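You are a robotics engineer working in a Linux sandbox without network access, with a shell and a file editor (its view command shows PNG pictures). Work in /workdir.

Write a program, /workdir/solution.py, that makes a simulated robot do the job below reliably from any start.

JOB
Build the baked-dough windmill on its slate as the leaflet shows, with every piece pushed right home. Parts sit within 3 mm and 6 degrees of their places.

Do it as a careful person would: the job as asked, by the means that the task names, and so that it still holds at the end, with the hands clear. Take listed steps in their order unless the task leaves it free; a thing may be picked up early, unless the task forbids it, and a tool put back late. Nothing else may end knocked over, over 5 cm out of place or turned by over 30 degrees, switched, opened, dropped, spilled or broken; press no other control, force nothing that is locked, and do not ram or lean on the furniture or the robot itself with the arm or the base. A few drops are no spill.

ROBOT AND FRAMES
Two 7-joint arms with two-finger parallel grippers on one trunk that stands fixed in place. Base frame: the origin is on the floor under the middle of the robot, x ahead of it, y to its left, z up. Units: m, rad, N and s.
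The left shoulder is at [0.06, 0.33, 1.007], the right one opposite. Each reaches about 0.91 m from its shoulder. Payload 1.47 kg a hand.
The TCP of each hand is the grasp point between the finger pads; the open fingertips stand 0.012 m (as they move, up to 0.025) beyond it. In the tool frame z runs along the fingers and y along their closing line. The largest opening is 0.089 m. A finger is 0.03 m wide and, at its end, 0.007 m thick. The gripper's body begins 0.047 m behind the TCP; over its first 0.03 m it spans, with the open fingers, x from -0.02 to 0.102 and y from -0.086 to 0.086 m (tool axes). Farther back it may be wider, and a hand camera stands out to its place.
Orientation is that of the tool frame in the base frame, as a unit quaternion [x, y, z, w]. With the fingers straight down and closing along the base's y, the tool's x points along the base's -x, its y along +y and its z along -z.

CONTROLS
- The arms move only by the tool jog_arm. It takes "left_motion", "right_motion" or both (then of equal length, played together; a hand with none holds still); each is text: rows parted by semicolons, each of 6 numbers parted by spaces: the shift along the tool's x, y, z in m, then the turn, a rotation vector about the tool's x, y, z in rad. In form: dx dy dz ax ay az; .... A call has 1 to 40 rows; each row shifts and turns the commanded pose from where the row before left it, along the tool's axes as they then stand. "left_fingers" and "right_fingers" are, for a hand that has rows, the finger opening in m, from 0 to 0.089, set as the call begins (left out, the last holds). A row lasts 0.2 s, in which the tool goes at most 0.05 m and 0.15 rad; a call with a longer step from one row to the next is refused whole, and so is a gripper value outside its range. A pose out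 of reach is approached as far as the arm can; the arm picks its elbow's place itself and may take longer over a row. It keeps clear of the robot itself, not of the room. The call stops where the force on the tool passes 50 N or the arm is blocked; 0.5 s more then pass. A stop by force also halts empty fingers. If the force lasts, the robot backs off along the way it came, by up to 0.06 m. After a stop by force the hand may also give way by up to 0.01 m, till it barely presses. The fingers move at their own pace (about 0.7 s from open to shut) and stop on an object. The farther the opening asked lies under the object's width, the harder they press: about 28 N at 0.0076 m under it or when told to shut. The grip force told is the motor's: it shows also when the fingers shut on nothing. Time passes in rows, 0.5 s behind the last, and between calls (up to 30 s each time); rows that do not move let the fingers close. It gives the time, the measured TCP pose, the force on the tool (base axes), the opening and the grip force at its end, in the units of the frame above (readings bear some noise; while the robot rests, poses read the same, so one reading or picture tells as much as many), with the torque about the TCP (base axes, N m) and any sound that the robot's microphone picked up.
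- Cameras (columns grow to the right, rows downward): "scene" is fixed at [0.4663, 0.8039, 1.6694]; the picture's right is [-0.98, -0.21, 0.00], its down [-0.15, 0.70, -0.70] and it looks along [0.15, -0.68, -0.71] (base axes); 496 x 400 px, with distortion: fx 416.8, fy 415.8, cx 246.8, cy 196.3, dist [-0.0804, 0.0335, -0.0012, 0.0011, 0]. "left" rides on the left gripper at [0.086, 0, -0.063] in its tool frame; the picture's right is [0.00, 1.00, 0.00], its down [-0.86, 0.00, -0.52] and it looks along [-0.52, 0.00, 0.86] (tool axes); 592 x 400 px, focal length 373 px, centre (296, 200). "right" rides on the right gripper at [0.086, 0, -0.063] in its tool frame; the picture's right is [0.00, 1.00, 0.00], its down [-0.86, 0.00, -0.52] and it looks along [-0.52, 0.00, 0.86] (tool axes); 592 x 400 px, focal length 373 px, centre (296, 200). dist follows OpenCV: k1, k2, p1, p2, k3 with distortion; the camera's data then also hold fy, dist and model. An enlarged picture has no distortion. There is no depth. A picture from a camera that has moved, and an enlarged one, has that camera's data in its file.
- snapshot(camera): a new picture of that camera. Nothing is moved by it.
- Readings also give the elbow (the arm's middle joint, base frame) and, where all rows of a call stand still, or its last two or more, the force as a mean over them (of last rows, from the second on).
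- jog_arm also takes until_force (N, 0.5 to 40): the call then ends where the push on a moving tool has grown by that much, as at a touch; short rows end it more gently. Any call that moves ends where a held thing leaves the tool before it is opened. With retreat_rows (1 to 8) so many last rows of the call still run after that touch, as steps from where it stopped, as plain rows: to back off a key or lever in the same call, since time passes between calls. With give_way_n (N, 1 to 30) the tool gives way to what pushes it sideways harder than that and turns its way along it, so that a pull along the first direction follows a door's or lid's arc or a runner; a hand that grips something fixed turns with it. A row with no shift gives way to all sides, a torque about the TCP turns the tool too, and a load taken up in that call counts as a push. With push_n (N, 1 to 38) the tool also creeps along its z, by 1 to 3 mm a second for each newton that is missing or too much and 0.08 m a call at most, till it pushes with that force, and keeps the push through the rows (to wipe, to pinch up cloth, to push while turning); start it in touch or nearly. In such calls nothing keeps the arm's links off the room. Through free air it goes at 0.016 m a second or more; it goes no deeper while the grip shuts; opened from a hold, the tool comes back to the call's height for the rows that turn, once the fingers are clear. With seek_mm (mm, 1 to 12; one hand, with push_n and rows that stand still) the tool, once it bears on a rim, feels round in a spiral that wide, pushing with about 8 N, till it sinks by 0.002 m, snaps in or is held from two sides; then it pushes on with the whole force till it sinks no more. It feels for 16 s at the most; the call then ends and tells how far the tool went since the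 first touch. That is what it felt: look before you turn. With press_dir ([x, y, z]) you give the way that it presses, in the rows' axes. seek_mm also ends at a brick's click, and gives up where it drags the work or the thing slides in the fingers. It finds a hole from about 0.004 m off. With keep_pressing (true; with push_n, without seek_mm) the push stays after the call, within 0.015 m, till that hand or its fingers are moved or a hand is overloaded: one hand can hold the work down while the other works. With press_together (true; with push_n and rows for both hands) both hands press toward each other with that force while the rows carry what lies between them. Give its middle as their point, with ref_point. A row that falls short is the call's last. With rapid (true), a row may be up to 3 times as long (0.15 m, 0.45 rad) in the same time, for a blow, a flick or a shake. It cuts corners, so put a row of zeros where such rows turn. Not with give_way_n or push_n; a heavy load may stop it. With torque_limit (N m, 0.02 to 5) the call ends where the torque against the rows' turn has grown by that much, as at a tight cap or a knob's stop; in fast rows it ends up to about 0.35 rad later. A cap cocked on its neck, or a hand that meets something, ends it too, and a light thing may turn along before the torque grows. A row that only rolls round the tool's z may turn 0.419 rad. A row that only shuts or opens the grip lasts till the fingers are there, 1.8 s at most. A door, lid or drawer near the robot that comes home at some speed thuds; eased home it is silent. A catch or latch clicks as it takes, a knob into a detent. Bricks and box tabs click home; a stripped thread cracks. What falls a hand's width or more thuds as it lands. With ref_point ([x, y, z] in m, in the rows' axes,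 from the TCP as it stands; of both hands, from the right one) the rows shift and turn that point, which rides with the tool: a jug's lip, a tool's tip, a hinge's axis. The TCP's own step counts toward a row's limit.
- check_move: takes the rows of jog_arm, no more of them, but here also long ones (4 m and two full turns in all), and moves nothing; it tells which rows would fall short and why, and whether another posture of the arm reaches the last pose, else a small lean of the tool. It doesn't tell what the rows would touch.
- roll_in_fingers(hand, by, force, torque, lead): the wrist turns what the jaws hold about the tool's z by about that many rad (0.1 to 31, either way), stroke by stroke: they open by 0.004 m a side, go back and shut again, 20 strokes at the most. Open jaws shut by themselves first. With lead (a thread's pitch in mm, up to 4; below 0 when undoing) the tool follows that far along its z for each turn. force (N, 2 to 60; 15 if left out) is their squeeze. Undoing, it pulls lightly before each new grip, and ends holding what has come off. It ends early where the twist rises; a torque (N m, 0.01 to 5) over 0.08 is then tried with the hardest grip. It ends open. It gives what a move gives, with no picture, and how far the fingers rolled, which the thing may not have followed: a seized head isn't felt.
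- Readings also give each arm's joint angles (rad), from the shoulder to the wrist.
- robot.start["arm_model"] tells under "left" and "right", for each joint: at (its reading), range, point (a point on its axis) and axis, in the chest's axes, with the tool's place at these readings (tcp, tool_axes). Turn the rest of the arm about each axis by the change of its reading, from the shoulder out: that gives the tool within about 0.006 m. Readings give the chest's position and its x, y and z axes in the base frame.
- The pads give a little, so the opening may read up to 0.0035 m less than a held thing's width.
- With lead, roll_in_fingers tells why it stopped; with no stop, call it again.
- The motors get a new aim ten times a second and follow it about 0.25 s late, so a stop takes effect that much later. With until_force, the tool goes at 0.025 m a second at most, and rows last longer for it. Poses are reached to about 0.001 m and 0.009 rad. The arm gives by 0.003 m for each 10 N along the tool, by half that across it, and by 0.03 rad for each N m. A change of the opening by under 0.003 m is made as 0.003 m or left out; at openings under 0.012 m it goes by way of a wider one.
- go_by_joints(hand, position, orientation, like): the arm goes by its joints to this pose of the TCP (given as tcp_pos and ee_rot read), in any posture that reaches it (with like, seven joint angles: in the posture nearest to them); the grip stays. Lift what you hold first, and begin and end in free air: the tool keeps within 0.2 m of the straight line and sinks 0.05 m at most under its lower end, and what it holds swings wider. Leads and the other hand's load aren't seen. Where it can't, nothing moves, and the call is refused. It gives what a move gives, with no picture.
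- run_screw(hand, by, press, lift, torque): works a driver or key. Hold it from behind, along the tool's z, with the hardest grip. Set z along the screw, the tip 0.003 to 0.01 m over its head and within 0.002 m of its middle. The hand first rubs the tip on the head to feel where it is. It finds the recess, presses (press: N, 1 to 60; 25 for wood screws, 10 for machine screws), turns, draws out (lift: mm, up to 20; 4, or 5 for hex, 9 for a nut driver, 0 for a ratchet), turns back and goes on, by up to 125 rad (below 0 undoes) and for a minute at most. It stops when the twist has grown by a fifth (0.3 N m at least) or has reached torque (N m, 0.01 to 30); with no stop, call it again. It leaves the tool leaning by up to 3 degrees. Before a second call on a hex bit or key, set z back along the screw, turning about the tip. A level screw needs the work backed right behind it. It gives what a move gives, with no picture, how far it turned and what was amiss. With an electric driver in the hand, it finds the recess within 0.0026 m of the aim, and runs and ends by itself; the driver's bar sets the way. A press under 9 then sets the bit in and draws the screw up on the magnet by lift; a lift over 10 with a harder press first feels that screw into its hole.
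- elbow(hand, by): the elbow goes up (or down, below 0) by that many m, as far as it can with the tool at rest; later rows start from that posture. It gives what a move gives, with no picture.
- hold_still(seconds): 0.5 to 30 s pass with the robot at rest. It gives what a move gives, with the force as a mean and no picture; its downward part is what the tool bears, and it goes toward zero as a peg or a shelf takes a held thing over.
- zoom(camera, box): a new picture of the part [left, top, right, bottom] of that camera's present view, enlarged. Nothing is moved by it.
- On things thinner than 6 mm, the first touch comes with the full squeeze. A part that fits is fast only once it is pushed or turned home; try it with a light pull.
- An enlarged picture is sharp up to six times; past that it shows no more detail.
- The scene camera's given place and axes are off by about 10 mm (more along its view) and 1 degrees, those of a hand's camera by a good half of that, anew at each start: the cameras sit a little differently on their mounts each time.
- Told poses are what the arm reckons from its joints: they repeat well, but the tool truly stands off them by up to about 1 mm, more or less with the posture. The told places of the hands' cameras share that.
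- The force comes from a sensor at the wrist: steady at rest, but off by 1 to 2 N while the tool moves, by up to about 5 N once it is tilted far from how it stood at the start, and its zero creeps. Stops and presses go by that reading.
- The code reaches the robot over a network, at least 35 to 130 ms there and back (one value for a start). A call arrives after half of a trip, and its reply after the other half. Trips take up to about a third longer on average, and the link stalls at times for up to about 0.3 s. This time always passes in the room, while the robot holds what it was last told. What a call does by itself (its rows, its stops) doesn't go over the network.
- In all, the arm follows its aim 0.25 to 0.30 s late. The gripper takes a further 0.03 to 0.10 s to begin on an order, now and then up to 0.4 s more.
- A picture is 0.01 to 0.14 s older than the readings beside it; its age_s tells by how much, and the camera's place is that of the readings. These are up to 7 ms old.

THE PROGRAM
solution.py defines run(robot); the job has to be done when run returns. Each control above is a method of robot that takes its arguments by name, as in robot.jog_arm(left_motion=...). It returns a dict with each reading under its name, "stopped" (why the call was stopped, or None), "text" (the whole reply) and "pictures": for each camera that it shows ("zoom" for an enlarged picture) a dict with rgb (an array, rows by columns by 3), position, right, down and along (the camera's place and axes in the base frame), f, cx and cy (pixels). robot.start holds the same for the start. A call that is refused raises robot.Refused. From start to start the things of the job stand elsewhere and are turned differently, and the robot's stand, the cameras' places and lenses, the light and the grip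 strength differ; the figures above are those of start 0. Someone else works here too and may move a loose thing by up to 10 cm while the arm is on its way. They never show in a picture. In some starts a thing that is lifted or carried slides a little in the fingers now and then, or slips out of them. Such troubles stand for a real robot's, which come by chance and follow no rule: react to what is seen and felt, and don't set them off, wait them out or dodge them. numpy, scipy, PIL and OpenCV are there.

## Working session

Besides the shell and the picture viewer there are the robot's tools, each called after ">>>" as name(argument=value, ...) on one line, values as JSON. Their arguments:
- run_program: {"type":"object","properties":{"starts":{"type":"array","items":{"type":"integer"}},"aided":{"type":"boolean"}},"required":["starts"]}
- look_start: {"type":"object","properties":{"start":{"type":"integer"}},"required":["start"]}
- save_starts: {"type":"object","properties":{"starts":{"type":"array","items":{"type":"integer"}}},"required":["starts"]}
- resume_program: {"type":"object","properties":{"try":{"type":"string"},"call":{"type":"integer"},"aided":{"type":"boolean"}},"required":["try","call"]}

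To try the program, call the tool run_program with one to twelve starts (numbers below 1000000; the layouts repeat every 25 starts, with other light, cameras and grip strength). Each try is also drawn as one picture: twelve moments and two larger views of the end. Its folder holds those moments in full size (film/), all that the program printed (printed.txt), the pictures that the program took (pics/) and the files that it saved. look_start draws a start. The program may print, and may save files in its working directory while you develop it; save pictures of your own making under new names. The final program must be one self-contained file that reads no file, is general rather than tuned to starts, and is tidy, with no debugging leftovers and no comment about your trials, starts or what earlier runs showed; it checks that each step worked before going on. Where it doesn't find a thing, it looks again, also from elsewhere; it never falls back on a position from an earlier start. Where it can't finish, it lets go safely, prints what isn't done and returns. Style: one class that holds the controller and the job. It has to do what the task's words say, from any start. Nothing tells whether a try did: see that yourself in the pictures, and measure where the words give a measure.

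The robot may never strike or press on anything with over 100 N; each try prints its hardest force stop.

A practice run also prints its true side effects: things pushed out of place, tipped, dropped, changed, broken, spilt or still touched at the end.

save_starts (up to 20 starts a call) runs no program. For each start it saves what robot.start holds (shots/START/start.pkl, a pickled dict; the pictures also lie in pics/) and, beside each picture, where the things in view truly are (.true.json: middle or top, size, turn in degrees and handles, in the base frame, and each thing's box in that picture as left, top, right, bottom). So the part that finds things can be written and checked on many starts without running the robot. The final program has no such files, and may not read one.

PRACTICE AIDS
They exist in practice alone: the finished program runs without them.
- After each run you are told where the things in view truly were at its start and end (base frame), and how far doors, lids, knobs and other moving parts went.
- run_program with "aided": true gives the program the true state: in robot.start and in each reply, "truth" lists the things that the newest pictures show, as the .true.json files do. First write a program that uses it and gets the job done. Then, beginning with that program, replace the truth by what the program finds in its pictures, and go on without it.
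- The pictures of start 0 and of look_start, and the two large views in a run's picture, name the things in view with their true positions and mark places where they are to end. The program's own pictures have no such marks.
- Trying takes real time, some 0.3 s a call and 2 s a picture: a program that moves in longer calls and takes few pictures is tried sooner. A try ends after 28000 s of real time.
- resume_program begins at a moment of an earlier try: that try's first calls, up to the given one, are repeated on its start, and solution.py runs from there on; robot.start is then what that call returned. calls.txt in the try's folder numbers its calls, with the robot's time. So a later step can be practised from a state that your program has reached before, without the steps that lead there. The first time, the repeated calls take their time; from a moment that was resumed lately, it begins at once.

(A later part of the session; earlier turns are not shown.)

```bash
cd /workdir && sed -n 470,920p src/g_main.py
```

```text
                    seen[1 + i - len(mill)].append(merged(view, []) if i in joined else sights[i])
            numbers = adjust(sum(seen, []), placing, spread / (4 if last else 1), reaches, numbers, expected)
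        shown = np.array(placing(numbers)).reshape(-1, len(views), 4, 4)
        moved, *frames = placed(numbers, False)
        return SimpleNamespace(moved=moved, frames=frames, marks=[agreement(*pair)[0] for pair in zip(seen, shown)], numbers=numbers, start=things[0].frame)

    def watch(self, hand, thing, rim):
        """Sets the other hand to see a held piece and a place, about along the closing line; gives the hands that see them."""
        skin = apply(thing.frame, thing.form.skin)
        lead = skin[np.argsort(length(skin - rim))[:len(skin) // 3]].mean(axis=0)
        points = [*(rim + 0.008 * SPHERE[::50] * [1, 1, 0] + [0, 0, 2 * MM]), *(lead + 0.008 * SPHERE[::50])]
        own = unit(rim - (self.tool(hand) @ CAMERA)[:3, 3])
        costs = 4 * np.maximum(0.8 - np.abs(SPHERE @ self.tool(hand)[:3, 1]), 0) + 2 * (SPHERE @ own) ** 2 + 2 * (SPHERE[:, 2] + 0.5) ** 2
        return [hand, OTHER[hand]] if self.aim(OTHER[hand], points, 0.33, costs, but=[thing]) else [hand]

    # ------------------------------------------------------------ choosing holds

    def station(self, thing, frame, rise, cloud):
        """What each hold costs each hand at a pose of a piece that is entered or left by a rise; at first only as bounds."""
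        grips, frames, up = holds(thing.kind), frame @ thing.kind.alike, unit(rise)
        heads = frames[:, None] @ grips.heads
        floor = max((apply(frame, thing.form.corners) @ up).min(), self.ground(apply(frame, thing.form.middle)[:2]) if up[2] > 0.9 else -np.inf)
        dips = np.full(heads.shape[:2], -floor)
        for width in set(grips.spans):
            dips[:, grips.spans == width] += (up @ heads[:, grips.spans == width, :3, :3] @ gripper(*openings(width)).corners.T).min(axis=-1)
        gaps = np.float32(2 * (up @ frames[:, :3] @ grips.tools[:, :, 3].T + dips[:, grips.group]))
        hopeful = heads[..., :3, 3] @ up + dips > -0.025
        efforts = np.full((2, *hopeful.shape), np.inf, np.float32)
        efforts[:, hopeful] = self.efforts(heads[hopeful], rise)
        return SimpleNamespace(grips=grips, frames=frames, rise=rise, cloud=cloud, gaps=gaps, efforts=efforts, exact=np.zeros(gaps.shape, bool),
                               least=(efforts[..., grips.group] + crowding(gaps)).min(axis=1), seat=None)

    def efforts(self, tools, rise):
        poses = np.vstack([tools, tools @ BACK_OFF, shifted(tools, rise)])
        slant = 0.3 * np.arccos(np.clip(-tools[:, :3, 2] @ unit(rise), -1, 1)) + 3 * np.maximum((tools @ CAMERA)[:, :3, 2] @ unit(rise) + 0.2, 0)
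        return [effort(self.arms[hand], poses).reshape(3, -1).max(axis=0) + slant for hand in HANDS]

    def best_turn(self, station, side, hold):
        return (station.efforts[side, :, station.grips.group[hold]] + crowding(station.gaps[:, hold])).argmin()

    def probe(self, station, side, hold):
        """Makes the cost of a hold at a station exact; tells whether it was so already."""
        grips, turn = station.grips, self.best_turn(station, side, hold)
        if station.exact[turn, hold]:
            return True
        tool, form = station.frames[turn] @ grips.tools[hold], gripper(*openings(grips.widths[hold]))
        gap = np.inf
        for frame, slack in ((tool, 0), (tool @ at_mm(0, 0, -18), 0), (tool @ at_mm(0, 0, -40), MM), (tool @ BACK_OFF, 8 * MM),
                             (shifted(tool, station.rise / 2), 0), (shifted(tool, station.rise), MM)):
            if gap > -3 * MM:
                gap = min(gap, nearness(form, frame, station.cloud) - slack)
                station.gaps[turn, hold] = min(station.gaps[turn, hold], self.headroom(form, frame) - slack)
        kin = np.flatnonzero(grips.group == grips.group[hold])
        station.gaps[turn, kin] = np.minimum(station.gaps[turn, kin], np.where(station.exact[turn, kin], np.inf,
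                                                                              gap + length((grips.tools[kin] - grips.tools[hold])[:, :3, 3])))
        station.exact[turn, hold] = True
        station.least[:, kin] = (station.efforts[:, :, grips.group[hold], None] + crowding(station.gaps[:, kin])).min(axis=1)
        return False

    def link(self, source, target, worst=np.inf):
        """The cheapest hold that serves at two stations, or None."""
        grips, best, probes = source.grips, None, 0
        untried = np.tile(grips.costs, (2, 1))
        while probes < 3000:
            totals = untried + source.least + target.least
            side, hold = np.unravel_index(totals.argmin(), totals.shape)
            if totals[side, hold] >= (best.cost - 0.05 - 0.002 * probes if best else worst):
                break
            cost, exact = totals[side, hold], False
            while not exact and cost < totals[side, hold] + 1:
                exact = all(self.probe(end, side, hold) for end in sorted((source, target), key=lambda end: -end.least[side, hold]))
                cost, probes = grips.costs[hold] + source.least[side, hold] + target.least[side, hold], probes + 1
            if exact:
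                untried[side, hold] = np.inf
                start, goal = (end.frames[self.best_turn(end, side, hold)] for end in (source, target))
                if cost < (best.cost if best else worst) and all(np.isfinite(self.efforts((frame @ grips.tools[hold])[None], end.rise)[side])
                                                                 for frame, end in ((start, source), (goal, target))):
                    best = SimpleNamespace(cost=cost, hand=HANDS[side], tool=grips.tools[hold], width=grips.widths[hold],
                                           start=start, rise=source.rise, goal=goal, target=target)
        return best

    def free_spots(self, thing, count):
        """Places with the most room round them: on the board, or else on the table at its ends."""
        spots, depth = self.spots(0.01), apply(self.board.frame, self.board.form.corners)[:, 0]
        heights = self.ground(spots)
        level = np.all([self.ground(spots + 0.6 * thing.form.radius * way) == heights for way in SPHERE[240:260, :2]], axis=0)
        spots = spots[level & (heights <= self.board.frame[2, 3]) & (np.abs(spots[:, 0] - depth.mean()) < np.ptp(depth) / 2 - 0.02)]
        room = KDTree(np.vstack([self.cloud(thing, self.board)[::3, :2], self.reserved])).query(spots)[0] - thing.form.radius
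        merit, chosen = np.minimum(room, 0.05) - 0.05 * length(spots - [0.52, 0]) + 2 * (self.ground(spots) - TABLE), []
        while len(chosen) < count and (room > 0.008).any():
            chosen.append(spots[np.where(room > 0.008, merit, -1).argmax()])
            room[length(spots - chosen[-1]) < 0.13] = 0
        return chosen

    def seat_station(self, thing, seat):
        goal = seat.parent.frame @ seat.place
        station = self.station(thing, goal, goal[:3, 2] * (seat.depth + HOVER), self.near(goal[:3, 3], thing))
        station.seat = seat
        return station

    def near(self, place, but):
        cloud = self.cloud(but)
        return cloud[length(cloud - place) < 0.3]

    def rests(self, thing):
        """Stations at which a piece may be set down to be taken anew: on a free spot, or with its tab in a free slot."""
        kind, stations = thing.kind, []
        for spot in self.free_spots(thing, 3):
            cloud = self.near([*spot, TABLE], thing)
            for stance in kind.steady:
                folds = np.sum(kind.alike[:, :3, :3] @ stance[2, :3] @ stance[2, :3] > 0.999)
                for turn in spin(Z, np.arange(0, 360 / folds, 30)) @ stance @ pose(-kind.form.middle):
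                    height = self.ground(spot) - apply(turn, kind.form.corners)[:, 2].min()
                    stations.append(self.station(thing, shifted(turn, [*spot, height]), Z * LIFT, cloud))
        for (x, y), turn in product(((0, -11), (-72, -70), (72, -70)), (0, 180)) if kind.sunk == 0 else ():
            place = at_mm(x, y, 0) @ spin(Z, turn)
            if nearness(kind.form, self.base.frame @ place, self.cloud(thing, self.base)) > 3 * MM:
                stations.append(self.seat_station(thing, SimpleNamespace(parent=self.base, place=place, depth=9 * MM)))
        return stations

    def route(self, thing, seat):
        """The hold with which to take a piece: to its seat, or to a rest from which it can get there."""
        ideal = seat.parent.frame @ seat.place
        off = apply(inv(ideal), self.middle(thing)) - thing.form.middle
        rise = ideal[:3, 2] * (seat.depth + HOVER - off[2]) if length(off[:2]) < 6 * MM and abs(off[2]) < seat.depth else Z * LIFT
        source, target = self.station(thing, thing.frame, rise, self.near(self.middle(thing), thing)), self.seat_station(thing, seat)
        best = self.link(source, target)
        if not best or best.cost > 6:
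            rests, worst = self.rests(thing), best.cost - 1 if best else 20
            for rest in sorted(rests, key=lambda r: least_between(source, r) + least_between(r, target))[:25]:
                second = self.link(rest, target, min(worst, 2 * worst - least_between(source, rest)))
                first = second and self.link(source, rest, 2 * worst - second.cost)
                if first:
                    best, worst = first, (first.cost + second.cost) / 2
            if not best:
                lasts = [rest for rest in sorted(rests, key=lambda r: least_between(r, target))[:25] if self.link(rest, target)]
                order = sorted(rests, key=lambda r: least_between(source, r) + min([least_between(r, last) for last in lasts], default=np.inf))
                best = next(filter(None, (self.link(source, rest) for rest in order[:25] if lasts)), None)
        if not best:
            self.lose(thing, 'offers no hold that takes it to its seat')
        return best

    def route_aside(self, thing):
        """The hold with which to take a piece to a free spot."""
        source, best = self.station(thing, thing.frame, Z * LIFT, self.near(self.middle(thing), thing)), None
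        for rest in sorted(self.rests(thing), key=lambda r: least_between(source, r))[:25]:
            best = not rest.seat and self.link(source, rest, best.cost if best else np.inf) or best
        if not best:
            self.lose(thing, 'offers no hold that takes it out of the way')
        return best

    # ------------------------------------------------------------ handling

    def pick(self, thing, plan):
        """Takes a piece up."""
        hand, wide = plan.hand, openings(plan.width)[0] * MM
        self.park(OTHER[hand])
        if self.drift(hand) > 0.5:
            self.park(hand)
        self.travel(hand, plan.start @ plan.tool @ BACK_OFF, wide)
        self.spot(thing, [self.look(hand)])
        goal = nearest_alike(thing.kind, thing.frame, plan.start) @ plan.tool
        self.glide(hand, goal @ at_mm(0, 0, -45))
        if not self.glide(hand, goal, 4 * MM, until_force=5):
            if length((self.tool(hand) - goal)[:3, 3]) > 3.5 * MM:
                self.lose(thing, 'could not be reached by the fingers')
            self.glide(hand, shifted(self.tool(hand), Z * MM))
        self.move(hand, opening=plan.width + MM)
        self.move(hand, opening=plan.width - (3 if plan.width < 0.01 else 4) * MM, rest=3)
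        if not self.gripping(hand) or abs(self.opening(hand) - plan.width + MM) > 3 * MM:
            self.lose(thing, 'is not between the fingers')
        thing.hand, thing.width, thing.studied = hand, plan.width, False
        thing.grasp = shifted(inv(plan.tool), (inv(self.tool(hand)) @ goal)[:3, 3] * [1, 0, 1])
        self.glide(hand, shifted(self.tool(hand), plan.rise), 6 * MM, rest=1)

    def let_go(self, hand):
        """Opens the fingers and draws them back."""
        thing = self.load(hand)
        if thing:
            thing.hand = None
        self.move(hand, opening=openings(thing.width)[0] * MM if thing else self.opening(hand) + PLAY * MM, rest=3)
        self.move(hand, np.vstack([straight(self.tool(hand), self.tool(hand) @ at_mm(0, 0, -24), 8 * MM),
                                   straight(self.tool(hand) @ at_mm(0, 0, -24), self.tool(hand) @ BACK_OFF)]))

    def set_down(self, thing, goal):
        hand = thing.hand
        self.travel(hand, shifted(goal, Z * LIFT) @ inv(thing.grasp))
        self.glide(hand, shifted(goal, Z * 12 * MM) @ inv(thing.grasp))
        self.glide(hand, shifted(goal, -Z * 4 * MM) @ inv(thing.grasp), 2 * MM, until_force=3)
        self.let_go(hand)
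        thing.frame = goal

    def slides(self, views, thing):
        """The likeliest poses of a piece that may have slid between the fingers."""
        pivot = self.tool(thing.hand) @ pose(Z * 0.012)
        moves = RANDOM.normal(size=(3000, 6)) * SLID
        fits = search(views, thing.kind, pivot @ pose(moves[:, :3], moves[:, 3:]) @ inv(pivot) @ thing.frame, [MM] * 3 + [0.02] * 3, self.screens(thing))
        return [frame for _, frame in fits[:2] if np.any(np.greater(offset(thing.kind, frame, thing.frame), (2 * MM, 3 * DEG)))]

    def sight(self, eyes, thing, goal, seat, last=None, engaged=False):
        """Fits a held piece and its seat to new pictures, going on from the last fit if that still serves; None if they do not show.

        The fit tells the tool pose at which the piece would be home, and the axes of its seat.
        """
        parent, hand, held, rim = seat.parent, thing.hand, thing.frame, self.rim(thing, seat)
        views = [self.look(eye, (rim + self.middle(thing)) / 2, 0.12) for eye in eyes]
        things, leeways = [thing], [IN_HAND]
        if parent is not self.base:
            things, leeways = [thing, parent], [IN_HAND, SEATED if parent.frame[2, 2] > 0.5 else HUNG]
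        fits = [self.register(views, rim, things, leeways, 8, last)] if last else []
        if not engaged and (not last or max(np.subtract(last.marks, fits[0].marks)) > 0.1):
            for thing.frame in [held, *self.slides(views, thing)]:
                fits += [self.register(views, rim, things, leeways, sweep) for sweep in (8, 28)]
        fit = max(fits, key=lambda fit: sum(fit.marks) + (0.08 if fit.start is held else 0))
        thing.frame, thing.grasp = fit.start, inv(self.tool(hand)) @ fit.start
        found = (fit.moved @ parent.frame if parent is self.base else fit.frames[1]) @ seat.place
        fit.home = shifted(fit.moved @ goal, (found - fit.moved @ parent.frame @ seat.place)[:3, 3]) @ inv(fit.frames[0]) @ self.tool(hand)
        fit.axes = found[:3, :3]
        return fit if min(fit.marks) > FOUND else None

    def rim(self, thing, seat):
        """Where a piece first meets its seat."""
        return apply(seat.parent.frame @ seat.place, Z * (seat.depth + min(0, thing.form.corners[:, 2].min())))

    def short_of(self, thing, fit):
        """By what shift and turn, in the axes of its seat, a held piece is off its place."""
        return (miss((fit.home @ thing.grasp)[None], thing.frame[None])[0].reshape(2, 3) @ fit.axes).ravel()

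    def line_up(self, eyes, thing, goal, seat, aside):
        """Brings a held piece just before its seat, aimed a little to one side; gives the last fit."""
        fit, level = None, goal[2, 2] ** 2 < 0.5
        for _ in range(4):
            fit = self.sight(eyes, thing, goal, seat, fit)
            if not fit:
                self.base.mark = 0
                raise RuntimeError(f'the {thing.name} or its seat does not look as it should')
            fit.home = shifted(fit.home, aside)
            error = self.short_of(thing, fit)
            self.glide(thing.hand, shifted(fit.home, fit.axes[:, 2] * (seat.depth + 6 * MM)), 6 * MM)
            if length(error[:2]) < (0.8 if level else 1.5) * MM and length(error[3:]) < 0.02:
                break
        return fit

    def lower_in(self, thing, seat, fit):
        """Presses a piece down into its seat; tells whether it may be let go.

        The grip narrows a socket, so a piece that has one only comes down the last of the way as the fingers open.
        """
        self.glide(thing.hand, shifted(fit.home, fit.axes[:, 2] * -3 * MM), 2 * MM, until_force=7 if seat.parent is self.base else 4)
        return self.short_of(thing, fit)[2] < (seat.depth + MM if thing.form.holes else 3 * MM)

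    def slide_in(self, eyes, thing, goal, seat, fit):
        """Pushes a piece level into its seat; tells whether it is home.

        The tower tips under a push that is too light to be felt on the move, so the hand goes by stages and feels and looks between them.
        """
        hand, axis = thing.hand, fit.axes[:, 2]
        calm = self.felt(hand)
        for stage, height in enumerate(np.linspace(seat.depth - 4.5 * MM, 2.5 * MM, int(seat.depth / 0.01) + 1)):
            if not self.glide(hand, shifted(fit.home, axis * height), 2 * MM, until_force=4):
                return False
            push = (self.felt(hand) - calm) @ axis / TIPPING
            if stage == 0 or push > 0.5:
                seen = self.sight(eyes, thing, goal, seat, fit, engaged=True)
                if push + ((self.short_of(thing, seen)[2] - height) / (4 * MM) if seen else push / 2) > 1:
                    return False
        self.glide(hand, shifted(fit.home, axis * -0.7 * MM), MM, until_force=4)
        return True

    def felt(self, hand):
        self.now = self.robot.hold_still(seconds=1)
        return np.array(self.now[hand + '_force'])

    def insert(self, thing, goal, seat):
        """Brings a held piece before its seat, lines it up by both cameras and pushes it home.

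        A level one is aimed a little high, as an axle lifts easily; one on the tower toward its axis, so that the play does not add up.
        """
        hand, ideal = thing.hand, seat.parent.frame @ seat.place
        level, lean = ideal[2, 2] < 0.5, (apply(self.base.frame, TOWER) - ideal[:3, 3]) * [1, 1, 0]
        bias = Z * 0.3 * MM if level else np.clip(0.6 * lean, -0.6 * MM, 0.6 * MM) * (length(lean) < 0.01)
        self.travel(hand, shifted(goal, ideal[:3, 2] * (seat.depth + HOVER)) @ inv(thing.grasp))
        eyes = self.watch(hand, thing, self.rim(thing, seat))
        for count, aside in enumerate(DITHER):
            fit = self.line_up(eyes, thing, goal, seat, ideal[:3, :3] @ aside if count else bias)
            if self.slide_in(eyes, thing, goal, seat, fit) if level else self.lower_in(thing, seat, fit):
                self.let_go(hand)
                thing.frame = ideal
                return self.verify(thing, eyes)
            self.glide(hand, shifted(self.tool(hand), fit.axes[:, 2] * (seat.depth + 10 * MM - self.short_of(thing, fit)[2])), 3 * MM)
        raise RuntimeError(f'the {thing.name} does not go in')

    def sits(self, thing, views):
        """Whether pictures show a piece where it should be on the mill, and the pose that they show."""
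        fit = max((self.register(views, self.middle(thing), [thing], [LOOSE], sweep) for sweep in (8, 28)), key=lambda fit: sum(fit.marks))
        frame, thing.mark = inv(fit.moved) @ fit.frames[0], fit.marks[1]
        shift, angle = offset(thing.kind, frame, thing.frame)
        return thing.mark > FOUND and shift < 2.5 * MM and angle < 4 * DEG + 1.5 * MM / thing.form.radius, frame

    def verify(self, thing, eyes):
        """Checks that a piece that was let go sits right, if need be from more sides, and notes where it is within its play."""
        good, frame = self.sits(thing, [self.look(eye, self.middle(thing), field) for eye in eyes for field in (0.12, 1)])
        if not good:
            views = self.study(thing, 0.15)
            good, frame = self.sits(thing, views) if views else (good, frame)
        if not good:
            thing.frame = frame
            raise RuntimeError(f'the {thing.name} does not sit right')
        thing.frame = shifted(thing.frame, (apply(frame, thing.form.middle) - self.middle(thing)) * [1, 1, 0])

    def place(self, thing, goal, station):
        if station.seat:
            self.insert(thing, goal, station.seat)
        else:
            self.set_down(thing, goal)

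    def put_away(self, thing):
        """Lays a held piece on the board: in a steady stance if the hold allows one, else as it hangs."""
        side, grips = HANDS.index(thing.hand), holds(thing.kind)
        hold = length((grips.tools - inv(thing.grasp))[:, :3].reshape(-1, 12)).argmin()
        self.park(OTHER[thing.hand])
        for rest in sorted(self.rests(thing), key=lambda r: r.least[side, hold] + (5 if r.seat else 0)):
            while not self.probe(rest, side, hold):
                pass
            if np.isfinite(rest.least[side, hold]):
                return self.place(thing, rest.frames[self.best_turn(rest, side, hold)], rest)
        self.abandon(thing)

    def abandon(self, thing):
        """Lowers a piece from the parked hand until it or the hand meets the board, and lets it go."""
        hand = thing.hand
        self.park(OTHER[hand])
        self.park(hand)
        for spot in self.free_spots(thing, 6):
            if self.reach(hand, shifted(self.tool(hand), [*spot, ABOVE_ALL + 2 * thing.form.radius] - self.middle(thing))):
                self.glide(hand, shifted(self.tool(hand), Z * (TABLE - self.middle(thing)[2])), 4 * MM, until_force=4)
                break
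        self.let_go(hand)
        thing.mark = 0

    def clear_hands(self):
        """Draws empty hands back from whatever they are close to."""
        for hand in HANDS:
            if not self.load(hand) and next(self.room_at(hand, [self.tool(hand)], None))[0] < 0.015:
                self.let_go(hand)

    # ------------------------------------------------------------ the steps

    def persist(self, task, step, *arguments):
        """Tries a step, each time with empty hands, until it tells that it is done."""
        for _ in range(TRIES):
            try:
                self.clear_hands()
                if self.base.mark < FOUND:
                    self.check_base()
                for thing in filter(None, map(self.load, HANDS)):
                    self.put_away(thing)
                if step(*arguments):
                    return
            except (RuntimeError, self.robot.Refused) as trouble:
                print(f'Trying again: {trouble}.')
        raise RuntimeError(f'{task} did not work')

    def carry(self, thing, seat=None):
        """Takes a piece to its seat or to a rest on the way there, or without a seat out of the way; tells whether it has arrived."""
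        if thing.mark < FOUND + 0.1 and not thing.studied:
            self.seek(thing)
        plan = self.route(thing, seat) if seat else self.route_aside(thing)
        self.pick(thing, plan)
        self.place(thing, plan.goal, plan.target)
        return plan.target.seat is seat

    def askew(self):
        """By how many degrees the base has to turn for the mill to face the robot."""
        return np.degrees(np.arctan2(-self.base.frame[1, 1], self.base.frame[0, 1]))

    def swivel(self, centre):
        """Draws the base to a spot and turns it by up to a quarter, with the fingers in two slots; tells whether it then faces the robot.

        The fingers lean to get in corner first, and are set upright for the turn.
        """
        base, end, turn = self.base, tip(IN_SLOTS), np.clip(self.askew(), -95, 95)
        erect = max(pose(TOWER + Z * (end - 7 * MM)) @ spin(Z, [0, 90, 180, 270]) @ spin(X, 180), key=lambda tool: (base.frame @ tool)[0, 0])
        leaning = erect @ pose([-7 * MM, 0, end + MM]) @ spin(Y, 25) @ pose([14.5 * MM, 0, -end])
        there = levelled(shifted(base.frame, [*(centre - base.frame[:2, 3]), 0]), base.frame[2, 3])
        turning = there @ spin(Z, [*np.linspace(0, turn, 26), turn - 3 * np.sign(turn)]) @ erect
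        hand = min(HANDS, key=lambda h: effort(self.arms[h], np.array([base.frame @ leaning, *turning])).max())
        self.park(OTHER[hand])
        self.travel(hand, base.frame @ leaning @ BACK_OFF, IN_SLOTS)
        self.spot(base, [self.look(hand)])
        for aside in (0, 1.2, -1.2, 2.4, -2.4):
            goal = base.frame @ leaning @ at_mm(0, aside, 0)
            self.glide(hand, shifted(goal, Z * 18 * MM))
            self.glide(hand, goal, 3 * MM, until_force=5)
            if self.tool(hand)[2, 3] < goal[2, 3] + 3 * MM:
                self.move(hand, np.vstack([straight(goal, there @ leaning, 4 * MM), straight(there @ leaning, there @ erect, 2 * MM), turning]))
                self.base_at(levelled(self.tool(hand) @ inv(erect), base.frame[2, 3]))
                break
        self.glide(hand, shifted(self.tool(hand), Z * 0.06), 6 * MM)
        self.check_base()
        return abs(self.askew()) < 15

    def face_base(self):
        """Turns a base that faces away, as the hands cannot reach round the mill; first clears the room for that."""
        if abs(self.askew()) > 15:
            spots = self.spots(0.005, self.base.frame[:3, 3], 0.12)
            spots = spots[spots[:, 0] + SWEEP < self.back() + 5 * MM]
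            swept = np.array([KDTree(apply(t.frame, t.form.cloud)[:, :2]).query(spots)[0] < SWEEP for t in (self.rack, *self.pieces)])
            best = np.argmin([9, *(t.form.radius for t in self.pieces)] @ swept + 0.2 * length(spots - self.base.frame[:2, 3]))
            self.reserved = self.spots(0.01, spots[best], SWEEP)
            for thing in compress(self.pieces, swept[1:, best]):
                self.persist(f'setting the {thing.name} aside', self.carry, thing)
            self.persist('turning the base', self.swivel, spots[best])
            self.reserved = self.reserved[:0]

    def mount(self, name, carrier, place, depth):
        """One step of the leaflet."""
        seat = SimpleNamespace(parent=next(t for t in self.built if t.name == carrier), place=place, depth=depth)
        spares = [t for t in self.pieces if t.name == name and not any(t is b for b in self.built)]
        thing = min(spares, key=lambda t: length(self.middle(t) - apply(seat.parent.frame, place[:3, 3])))
        self.persist(f'mounting the {name}', self.carry, thing, seat)
        self.built.append(thing)

    def finish(self):
        """Leaves both hands empty and out of the way."""
        self.clear_hands()
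        for hand in HANDS:
            if self.load(hand):
                self.abandon(self.load(hand))
            self.park(hand)

    def build(self):
        try:
            self.survey()
            self.face_base()
            for name, carrier, seat, depth in leaflet():
                self.mount(name, carrier, seat, depth * MM)
        except (RuntimeError, self.robot.Refused) as trouble:
            print(f'Stopped: {trouble}. Not mounted: {", ".join(name for name, *_ in leaflet()[len(self.built) - 1:])}.')
        try:
            self.finish()
        except (RuntimeError, self.robot.Refused) as trouble:
            print(f'The hands could not be put away: {trouble}.')


def run(robot):
    Windmill(robot).build()
```

```bash
cd /workdir && cat dev/hooks.py && cat dev/r.py dev/q1.py dev/g3.py dev/t5.py && ls runs/023_start107 | head -5 && grep -n "doorstep" runs/023_start107/log.txt | head -40
```

```text
# ======== DEV HOOKS
import pickle, time, traceback, base64, zlib
np.set_printoptions(precision=1, suppress=True, linewidth=200)
TN={'little flour sack':'flour sack','large tower storey':'large storey','medium tower storey':'medium storey','small tower storey':'small storey','dark windmill roof':'roof','windmill base':'base','square axle':'axle','hub ring':'hub cap','dark sail cross-arm':'dark sail','light sail cross-arm':'light sail','slotted drying block':'rack'}
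CFG=globals().get('CFG',{}); TRIES=CFG.get('tries',TRIES)
class Spy:
    def __init__(s,robot,n=0):
        s.r=robot; s.n=n; s.start=robot.start; s.Refused=robot.Refused; s.truth=robot.start.get('truth',[]); s.t=robot.start['time_s']
    def __getattr__(s,name):
        f=getattr(s.r,name)
        def call(**kw):
            s.n+=1
            try: out=f(**kw)
            except s.Refused as e: LOG('REFUSED',name,e); raise
            s.t=out.get('time_s',s.t)
            if out.get('pictures') and 'truth' in out: s.truth=out['truth']
            h='left' if 'left_motion' in kw else 'right'
            if out.get('stopped') or 'until_force' in kw: LOG('STOP' if out.get('stopped') else 'free',(out['stopped'] or '')[:CFG.get('cut',0)] if 'as much as was asked' in (out['stopped'] or '') else out['stopped'] or '',np.array(out[h+'_tcp_pos'])*1000,'F',out[h+'_force'],'M',out[h+'_moment'])
            extra=[l for l in out.get('text','').split('\n') if l and not l.startswith(('left_','right_','chest','time_s','left joints','right joints','stopped'))] if name in('jog_arm','go_by_joints') else []
            if extra: LOG('TEXT',extra)
            return out
        return call
SPY=None; T0=time.time(); DEPTH=[0]
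def LOG(*a):
    with open('log.txt','a') as f: print(f'{SPY.n:4d} {SPY.t:5.0f}s '+' '*DEPTH[0],*a,file=f)
def state_of(w):
    al=[w.base,w.rack,w.board]+w.pieces
    return dict(things=[{k:v for k,v in vars(t).items() if k not in('kind','form')} for t in al],board=None if w.board.form is None else w.board.form.corners,lenses={h:dict(vars(l)) for h,l in w.lenses.items()},
                now={k:v for k,v in w.now.items() if k not in('pictures','truth','arm_model')},built=[next(i for i,t in enumerate(al) if t is b) for b in w.built],n=SPY.n if SPY else 0,arms=w.arms,truth=SPY.truth if SPY else [])
def restore(w,s):
    al=[w.base,w.rack,w.board]+w.pieces
    for t,d in zip(al,s['things']): vars(t).update(d)
    if s['board'] is not None: w.board.form=shape([solid(s['board']/MM,'board')],spacing=6)
    for h,l in s['lenses'].items(): vars(w.lenses[h]).update(l)
    w.built=[al[i] for i in s['built']]; w.arms=s['arms']
def dump(w,tag,**kw):
    pickle.dump(dict(state_of(w),**kw),open(f's{SPY.n:04d}_{tag}.pkl','wb'))
def vinfo(views): return [v.info for v in views]
def idx(w,t): return next(i for i,x in enumerate([w.base,w.rack,w.board]+w.pieces) if x is t)
def vs_truth(w,t):
    if t.frame is None: return ''
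    c=[(length(w.middle(t)-x['centre']),x) for x in SPY.truth if TN.get(x['name'],x['name'])==t.name]
    if not c: return ''
    x=min(c,key=lambda a:a[0])[1]
    bt=[y for y in SPY.truth if y['name']=='windmill base']; d=w.middle(w.base)-bt[0]['centre'] if bt and t is not w.base else 0
    return f"err {(w.middle(t)-x['centre']-d)*1000} y{np.degrees(np.arctan2(t.frame[1,0],t.frame[0,0])):.1f}/{x['yaw']:.0f} t{np.degrees(np.arccos(np.clip(t.frame[2,2],-1,1))):.1f}/{x['tilt']}"
def wrap(name,before=None,after=None):
    f=getattr(Windmill,name)
    def g(w,*a,**k):
        t=time.process_time(); b=before(w,*a,**k) if before else None; DEPTH[0]+=1
        try: r=f(w,*a,**k)
        except RuntimeError as e: DEPTH[0]-=1; LOG('!!',name,e); raise
        DEPTH[0]-=1
        if after: after(w,r,b,f'[{time.process_time()-t:.1f}s]',*a,**k)
        return r
    setattr(Windmill,name,g)
def a_look(w,v,b,t,hand,*a,**k): v.info=dict(n=SPY.n,hand=hand,place=w.tool(hand)[:3,3]-w.lenses[hand].shift,opening=v.opening,other=w.tool(OTHER[hand]),oo=w.opening(OTHER[hand]))
wrap('look',None,a_look)
wrap('find_base',None,lambda w,r,b,t:LOG('base',w.base.frame[:3,3],vs_truth(w,w.base),t))
wrap('calibrate',lambda w,h:dump(w,'cal'),lambda w,r,b,t,h:LOG('calibrated',h,w.lenses[h].mount[:3,3]*1000,turn_of(w.lenses[h].mount)*1000,w.lenses[h].shift*1000,vs_truth(w,w.base),t))
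def b_hunt(w,th,views,st,sp):
    if th.name=='gallery deck' and th.frame is None: dump(w,'survey',views=vinfo(views),truth0=SPY.start.get('truth'))
    elif th.frame is not None: dump(w,'hunt',views=vinfo(views),i=idx(w,th),stances=st,spots=sp)
wrap('hunt',b_hunt,lambda w,r,b,t,th,*a:LOG('hunt',th.name,round(th.mark,2),w.middle(th)*1000,vs_truth(w,th),t))
wrap('tell_apart',lambda w,a,b:a.frame,lambda w,r,b,t,a,o:LOG('tell_apart swapped',a.frame is not b,vs_truth(w,a)))
wrap('seek',lambda w,th:LOG('seek',th.name))
def b_spot(w,th,views): dump(w,'spot',views=vinfo(views),i=idx(w,th)); return th.frame
wrap('spot',b_spot,lambda w,r,b,t,th,v:LOG('spot',th.name,round(refine(v,th.form,th.frame,NEARLY,(),w.screens(th))[1],2),'moved',np.array(offset(th.kind,th.frame,b))*[1000,57.3],vs_truth(w,th),t))
LAST=[0]
def b_reg(w,views,about,things,leeways,*a):
    if LAST[0]!=SPY.n: LAST[0]=SPY.n; dump(w,'reg',views=vinfo(views),i=[idx(w,t) for t in things],args=(about,leeways,*a))
def a_reg(w,r,b,t,views,about,things,*a):
    moved,frames,marks=r.moved,r.frames,r.marks; o=f'reg{len(views)}/{a[1] if len(a)==2 else "t"} mill {marks[0]:.2f} {(apply(moved,about)-about)*1000}{np.degrees(turn_of(moved))}'
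    for th,f,m in zip(things,frames,marks[1:]):
        g=f if th.hand else inv(moved)@f; R=w.tool(th.hand)[:3,:3] if th.hand else np.eye(3)
        o+=f' | {th.name} {m:.2f} {(apply(g,th.form.middle)-w.middle(th))@R*1000}{np.degrees(turn_of(g@inv(th.frame)))@R} '+vs_truth(w,SimpleNamespace(**dict(vars(th),frame=inv(moved)@f)))
    LOG(o)
wrap('register',b_reg,a_reg)
def b_route(w,th,seat,*a,**k): dump(w,'route',i=idx(w,th))
wrap('route',b_route,lambda w,p,b,t,th,*a,**k:LOG('route',th.name,p.hand,'final' if p.target.seat is a[0] else 'SLOT' if p.target.seat else 'REST',round(p.cost,2),'w',round(p.width*1000),'z src',(p.start@p.tool)[:3,2].round(2).tolist(),'dst',(p.goal@p.tool)[:3,2].round(2).tolist(),t))
wrap('pick',None,lambda w,r,b,t,th,p:LOG('picked',r,'o',w.opening(p.hand),'F',w.now[p.hand+'_finger_force'],t))
def b_let(w,h):
    th=w.load(h); LOG('let go',th and th.name,w.now[h+'_force'],w.now['stopped'] and 'by force',th and w.middle(th)*1000)
wrap('let_go',b_let)
wrap('watch',None,lambda w,r,b,t,h,*a:LOG('watch',r,(w.tool(OTHER[h])@CAMERA)[:3,2],t))
wrap('verify',None,lambda w,r,b,t,th,*a:LOG('VERIFIED',th.name,vs_truth(w,th),'local',apply(inv(w.base.frame),w.middle(th))*1000))
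def b_mount(w,name,*a):
    dump(w,'mount'); LOG('==== MOUNT',name,f'real {time.time()-T0:.0f}')
    if len(w.built)-1>=CFG.get('stop',99): raise SystemExit
wrap('mount',b_mount)
for nm in ('travel','insert','set_down'): wrap(nm)
wrap('check_base',lambda w:LOG('check_base'),lambda w,r,b,t:LOG('base',round(w.base.mark,2),w.base.frame[:3,3]*1000,round(w.askew(),1),vs_truth(w,w.base),t))
wrap('swivel',lambda w,c:(dump(w,'swivel'),LOG('SWIVEL',c*1000)))
wrap('route_aside',None,lambda w,p,b,t,th:LOG('aside',th.name,p.hand,round(p.cost,2),apply(p.goal,th.form.middle)*1000,t))
for nm in ('put_away','abandon'): wrap(nm,lambda w,t,nm=nm:LOG(nm,t.name))
def a_sight(w,r,b,t,eyes,th,*a,**k):
    if not r: return LOG('short NONE')
    e=w.short_of(th,r); LOG('short',e[:3]*1000,np.degrees(e[3:]),np.array(r.marks)*10,'home',(r.home@th.grasp)[:3,3]*1000,t)
wrap('felt',None,lambda w,r,b,t,h:LOG('felt',r.tolist(),w.tool(h)[:3,3]*1000))
wrap('slide_in',None,lambda w,r,b,t,*a:LOG('slide_in',r))
wrap('sight',None,a_sight)
_mount=Windmill.mount
def soft_mount(w,name,*a):
    try: _mount(w,name,*a)
    except RuntimeError as e:
        if name not in CFG.get('optional',()): raise
        print('SKIPPED',name); w.finish()
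Windmill.mount=soft_mount
def run(robot):
    global SPY
    sts=[pickle.loads(zlib.decompress(base64.b64decode(x))) for x in CFG.get('states',[])]
    st=min(sts,key=lambda x:abs(x['now']['time_s']-robot.start['time_s'])) if sts and robot.start['time_s']>1 else None
    SPY=Spy(robot,st['n'] if st else 0)
    if st: SPY.start=dict(robot.start,**st['now'],arm_model=None,pictures={h:dict(f=l['focal']) for h,l in st['lenses'].items()}); globals()['arm_model']=lambda s,h: st['arms'][h]
    w=Windmill(SPY)
    if st:
        restore(w,st); w.survey=lambda:None; full=leaflet(); mount=w.mount; skip=[1+max([i for i,l in enumerate(full) if any(b.name==l[0] for b in w.built) and (i==0 or full[i-1][0]!=l[0] or sum(b.name==l[0] for b in w.built)>1)],default=-1)]
        def m(*a):
            if skip[0]: skip[0]-=1
            else: mount(*a)
        w.mount=m
    try: w.build()
    except SystemExit: pass
    except Exception: LOG(traceback.format_exc()); print(traceback.format_exc()[-600:])
    LOG('END',len(w.built)-1,f'real {time.time()-T0:.0f}'); dump(w,'end')
# replay helpers
import sys,pickle,time,json,glob; sys.path.insert(0,'dev')
from sol import *
from PIL import Image
exec(open('dev/hooks.py').read().split("def dump(")[0])
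class Dummy:
    class Refused(Exception): pass
    start=pickle.load(open('shots/1/start.pkl','rb'))
_K=kit()
import sol; sol.kit=lambda:_K
def world(path):
    s=pickle.load(open(path,'rb')); w=Windmill(Dummy); restore(w,s); w.now=s['now']; d=path.rsplit('/',1)[0]
    V=[]; calls=[int(l.split()[0]) for l in open(d+'/calls.txt') if l.split()[-1] in('snapshot','zoom')] if glob.glob(d+'/calls.txt') else [4,7,9,11,13,15,17,19,21,25,27,29,31,33,35,37,39]
    files=sorted((f for f in glob.glob(d+'/pics/*.png') if '/000_' not in f),key=lambda f:int(f.rsplit('/',1)[1].split('_')[0])); files=dict(zip(calls[::-1],files[::-1]))
    for i in s.get('views',[]):
        f=files[i['n']]; p=json.load(open(f[:-3]+'json')); p['rgb']=np.array(Image.open(f).convert('RGB'))
        pl=i['place'] if 'place' in i else np.array(w.now[i['hand']+'_tcp_pos']) if path.endswith(('reg.pkl','spot.pkl')) and 0 else (framed(p['position'],p['right'],p['down'],p['along'])@inv(CAMERA))[:3,3]
        v=view_of(p,i['hand'],pl+w.lenses[i['hand']].shift,i['opening'],w.lenses); v.screens.append((gripper(*[round(i['oo']/MM)]*2),i['other'],2*MM)); v.rgb=p['rgb']; V.append(v)
    w.all=[w.base,w.rack,w.board]+w.pieces
    return w,V,s
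def draw(v,items,scale=1.5,crop=None,gamma=0.75,colour=(0,255,255)):
    im=cv2.resize((255*(v.rgb/255.)**gamma).astype(np.uint8),None,fx=scale,fy=scale,interpolation=cv2.INTER_CUBIC); allp=[]
    for form,frame,others in items:
        s=sighting(v,form,frame,others)
        if not len(s.points): continue
        uv=pixels(v,apply(inv(camera(v))@frame,s.points)); allp.append(uv)
        for u in uv: cv2.circle(im,tuple(np.round(((u+.5)*scale-.5)*16).astype(int)),11,colour,-1,cv2.LINE_AA,4)
    if crop and allp:
        c=(np.vstack(allp).min(0)+np.vstack(allp).max(0))/2*scale; im=cv2.getRectSubPix(im,crop,tuple(map(float,c)))
    elif crop: im=np.zeros((crop[1],crop[0],3),np.uint8)
    return im
def sheet(ims,cols,name='dev/v.png'):
    ims=[cv2.resize(i,ims[0].shape[1::-1]) for i in ims]; ims=list(ims)+[np.zeros_like(ims[0])]*(-len(ims)%cols)
    cv2.imwrite(name,np.vstack([np.hstack(ims[i:i+cols]) for i in range(0,len(ims),cols)])[...,::-1])
def terr(w,t,T):
    c=[(length(w.middle(t)-x['centre']),x) for x in T or [] if TN.get(x['name'],x['name'])==t.name]
    return min(c,key=lambda a:a[0]) if c else (None,None)
# replay of sight sequences: q1.py RUNDIR [names...]
from r import *
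import sol
H=open('dev/hooks.py').read(); SPY=SimpleNamespace(truth=[]); exec(H[H.index('def vs_truth'):H.index('def wrap(')])
np.set_printoptions(precision=1,suppress=True,linewidth=200)
d=sys.argv[1]; names=sys.argv[2:]; last=grasp=None
for p in sorted(glob.glob(d+'/s*_reg.pkl')+glob.glob(d+'/s*_route.pkl')):
    if 'route' in p: last=grasp=None; continue
    s=pickle.load(open(p,'rb')); t0=s['things'][s['i'][0]]
    if not t0['hand'] or (names and not any(n in t0['name'] for n in names)): continue
    try: w,V,s=world(p)
    except KeyError: break
    th=w.all[s['i'][0]]; SPY.truth=s['truth']
    if grasp is not None: th.grasp=grasp
    th.frame=w.tool(th.hand)@th.grasp
    opts=[SimpleNamespace(parent=par,place=pl,depth=dp*MM) for n,c,pl,dp in leaflet() if n==th.name for par in w.built if par.name==c]
    if not opts: continue
    seat=min(opts,key=lambda o:length(w.rim(th,o)-s['args'][0]))
    if length(w.rim(th,seat)-s['args'][0])>.005: continue
    goal=nearest_alike(th.kind,seat.parent.frame@seat.place,th.frame); it=iter(V); w.look=lambda *a:next(it)
    eng=apply(inv(seat.parent.frame@seat.place),w.middle(th))[2]-th.form.middle[2]<seat.depth+(0 if last is None else -1*MM)
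    t=time.process_time(); held=th.frame; fit=w.sight([v.hand for v in V],th,goal,seat,last,eng and last is not None)
    if not fit: print(p[-13:-8],th.name,'NONE'); continue
    e=w.short_of(th,fit); tt=SimpleNamespace(**dict(vars(th),frame=inv(fit.moved)@fit.frames[0]))
    print(p[-13:-8],th.name[:8],'*' if last is None else ' ',np.array(fit.marks)*10,'slid' if fit.start is not held else '','short',e[:3]*1000,np.degrees(e[3:]),'home',(fit.home@th.grasp)[:3,3]*1000,vs_truth(w,tt),f'{time.process_time()-t:.1f}s')
    last,grasp=fit,th.grasp
# crops round the first thing: g3.py reg.pkl ... ; shows raw | prior-pose overlay | fit overlay
from g1 import *
ims=[]
for p in [a for a in sys.argv[1:] if a[0]!='-']:
    w,V,s=world(p); th=[w.all[i] for i in s['i']]; CAP.clear(); about,lee,*more=s['args']
    SPY.truth=s['truth']; r=w.register(V,about,th,lee,*(more or [8])); a_reg(w,r,0,0,V,about,th,lee,8)
    for v in V:
        c=pixels(v,apply(inv(camera(v)),apply(r.frames[0],th[0].form.middle))); d=length(apply(inv(camera(v)),w.middle(th[0])))
        k=150/(th[0].form.radius*v.focal/d)
        for raw in (True,False): ims.append(cv2.getRectSubPix(overlay(v,k,raw),(340,300),tuple(map(float,c*k))))
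sheet(ims,4)
from r import *
def rect(v,frame,z,half=18,k=10):
    g=(np.arange(2*half*k)+.5)/k-half; xs,ys=np.meshgrid(g,-g)
    uv=pixels(v,apply(inv(camera(v))@frame,np.stack([xs,ys,0*xs+z],-1)*MM)).astype(np.float32)
    im=cv2.remap((255*(v.rgb/255.)**.6).astype(np.uint8),uv[...,0],uv[...,1],cv2.INTER_CUBIC)
    for s in (-5,5):
        c=int((s+half)*k)
        for a in (range(0,8*k),range((2*half-8)*k,2*half*k)): im[c,a]=im[a,c]=(0,255,255)
    for sx in (-5,5):
        for sy in (-5,5): cv2.circle(im,(int((sx+half)*k),int((sy+half)*k)),2,(255,255,0),-1)
    return im
ims=[]
for st,n in ((102,667),(108,559),(115,652),(104,593),(109,631),(112,588),(117,691),(104,523)):
    w,V,s=world(f'runs/023_start{st}/s{n:04d}_reg.pkl'); th=[w.all[i] for i in s['i']]; about,lee,*more=s['args']
    r=w.register(V,about,th,lee,*more); f=r.frames[0]; T=w.tool(th[0].hand)
    print(st,th[0].name,'closing in piece',(inv(f)@T)[:3,1].round(2),'squash',r.numbers[18:20].round(3).tolist(),w.opening(th[0].hand))
    top=9.8 if (inv(f)@camera(V[0]))[2,3]>0 else .2
    ims.append(rect(V[0],f,top))
sheet(ims,4)
calls.txt
film
film.png
log.txt
pics
22:  39   100s  hunt doorstep 0.68 [404.9 366.2 749.7] err [ 0.5  0.4 -0.3] y78.5/79 t86.0/90 [1.0s]
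151: 239   625s  ==== MOUNT doorstep real 1137
152: 239   625s   route doorstep left REST 1.15 w 36 z src [-0.32, 0.04, -0.95] dst [0.0, 0.26, -0.97] [2.1s]
153: 244   649s    spot doorstep 0.76 moved [0.4 4. ] err [ 0.5  0.8 -0.5] y78.5/79 t89.8/90 [0.0s]
157: 252   669s    let go doorstep [0.0, -0.1, 0.2] by force [457.4  -1.4 761.3]
158: 254   672s   route doorstep right REST 3.11 w 36 z src [0.0, -0.5, -0.87] dst [0.75, -0.43, -0.5] [2.2s]
159: 257   691s    spot doorstep 0.5 moved [0.7 0.2] err [ 0.2 -0.6 -0.5] y0.2/0 t90.0/90 [0.0s]
163: 265   712s    let go doorstep [-0.2, 0.1, 0.9] by force [446.8 128.5 763.8]
164: 267   715s   route doorstep left final 1.85 w 36 z src [-0.0, 0.0, -1.0] dst [-0.0, 0.0, -1.0] [0.2s]
167: 268   716s   route doorstep left final 1.85 w 36 z src [-0.0, 0.0, -1.0] dst [-0.0, 0.0, -1.0] [0.2s]
170: 269   718s  !! mount mounting the doorstep did not work
```

```bash
cd /workdir && sed -n 151,185p runs/023_start107/log.txt | cut -c1-400; cat runs/023_start107/printed.txt | tail; tail -8 runs/023_start107/calls.txt
```

```text
 239   625s  ==== MOUNT doorstep real 1137
 239   625s   route doorstep left REST 1.15 w 36 z src [-0.32, 0.04, -0.95] dst [0.0, 0.26, -0.97] [2.1s]
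 244   649s    spot doorstep 0.76 moved [0.4 4. ] err [ 0.5  0.8 -0.5] y78.5/79 t89.8/90 [0.0s]
 246   654s    free  [403.7 366.2 774.1] F [-0.1, -0.4, -0.2] M [0.06, 0.0, -0.03]
 249   659s   picked None o 0.0348 F 5.8 [0.3s]
 252   669s    STOP  [457.5  -0.2 786.2] F [0.0, -0.1, 0.2] M [0.02, -0.02, -0.01]
 252   669s    let go doorstep [0.0, -0.1, 0.2] by force [457.4  -1.4 761.3]
 254   672s   route doorstep right REST 3.11 w 36 z src [0.0, -0.5, -0.87] dst [0.75, -0.43, -0.5] [2.2s]
 257   691s    spot doorstep 0.5 moved [0.7 0.2] err [ 0.2 -0.6 -0.5] y0.2/0 t90.0/90 [0.0s]
 259   696s    free  [458.7  21.  781.2] F [-0.3, 0.0, 0.4] M [0.03, -0.01, 0.04]
 262   700s   picked None o 0.0344 F 5.8 [0.3s]
 265   712s    STOP  [428.4 140.4 784. ] F [-0.2, 0.1, 0.9] M [-0.01, 0.02, 0.02]
 265   712s    let go doorstep [-0.2, 0.1, 0.9] by force [446.8 128.5 763.8]
 267   715s   route doorstep left final 1.85 w 36 z src [-0.0, 0.0, -1.0] dst [-0.0, 0.0, -1.0] [0.2s]
 268   716s    TEXT ['right hand out of reach, approached as far as the arm can: row 1 (row 1: the arm would meet the other arm; short by 0.03 m and 0.0 rad)']
 268   716s   !! pick the right arm was held up on its way
 268   716s   route doorstep left final 1.85 w 36 z src [-0.0, 0.0, -1.0] dst [-0.0, 0.0, -1.0] [0.2s]
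 269   718s    TEXT ['right hand out of reach, approached as far as the arm can: row 1 (row 1: the arm would meet the other arm; short by 0.03 m and 0.0 rad)']
 269   718s   !! pick the right arm was held up on its way
 269   718s  !! mount mounting the doorstep did not work
 270   719s  TEXT ['right hand out of reach, approached as far as the arm can: row 1 (row 1: the arm would meet the other arm; short by 0.03 m and 0.0 rad)']
 271   720s  TEXT ['right hand out of reach, approached as far as the arm can: row 1 (row 1: the arm would meet the other arm; short by 0.03 m and 0.0 rad)']
 271   720s  END 6 real 1317
Trying again: the right arm was held up on its way.
Trying again: the right arm was held up on its way.
SKIPPED doorstep
Stopped: the right arm was held up on its way. Not mounted: doorstep, wheat sheaf, picket fence, picket fence, gallery deck, large storey, medium storey, small storey, roof, finial, axle, dark sail, light sail, hub cap.
The hands could not be put away: the right arm was held up on its way.
264 709.9 s jog_arm
265 712.0 s jog_arm
266 713.4 s jog_arm
267 715.4 s jog_arm
268 716.5 s jog_arm
269 717.7 s jog_arm
270 718.6 s jog_arm
271 719.6 s jog_arm
```

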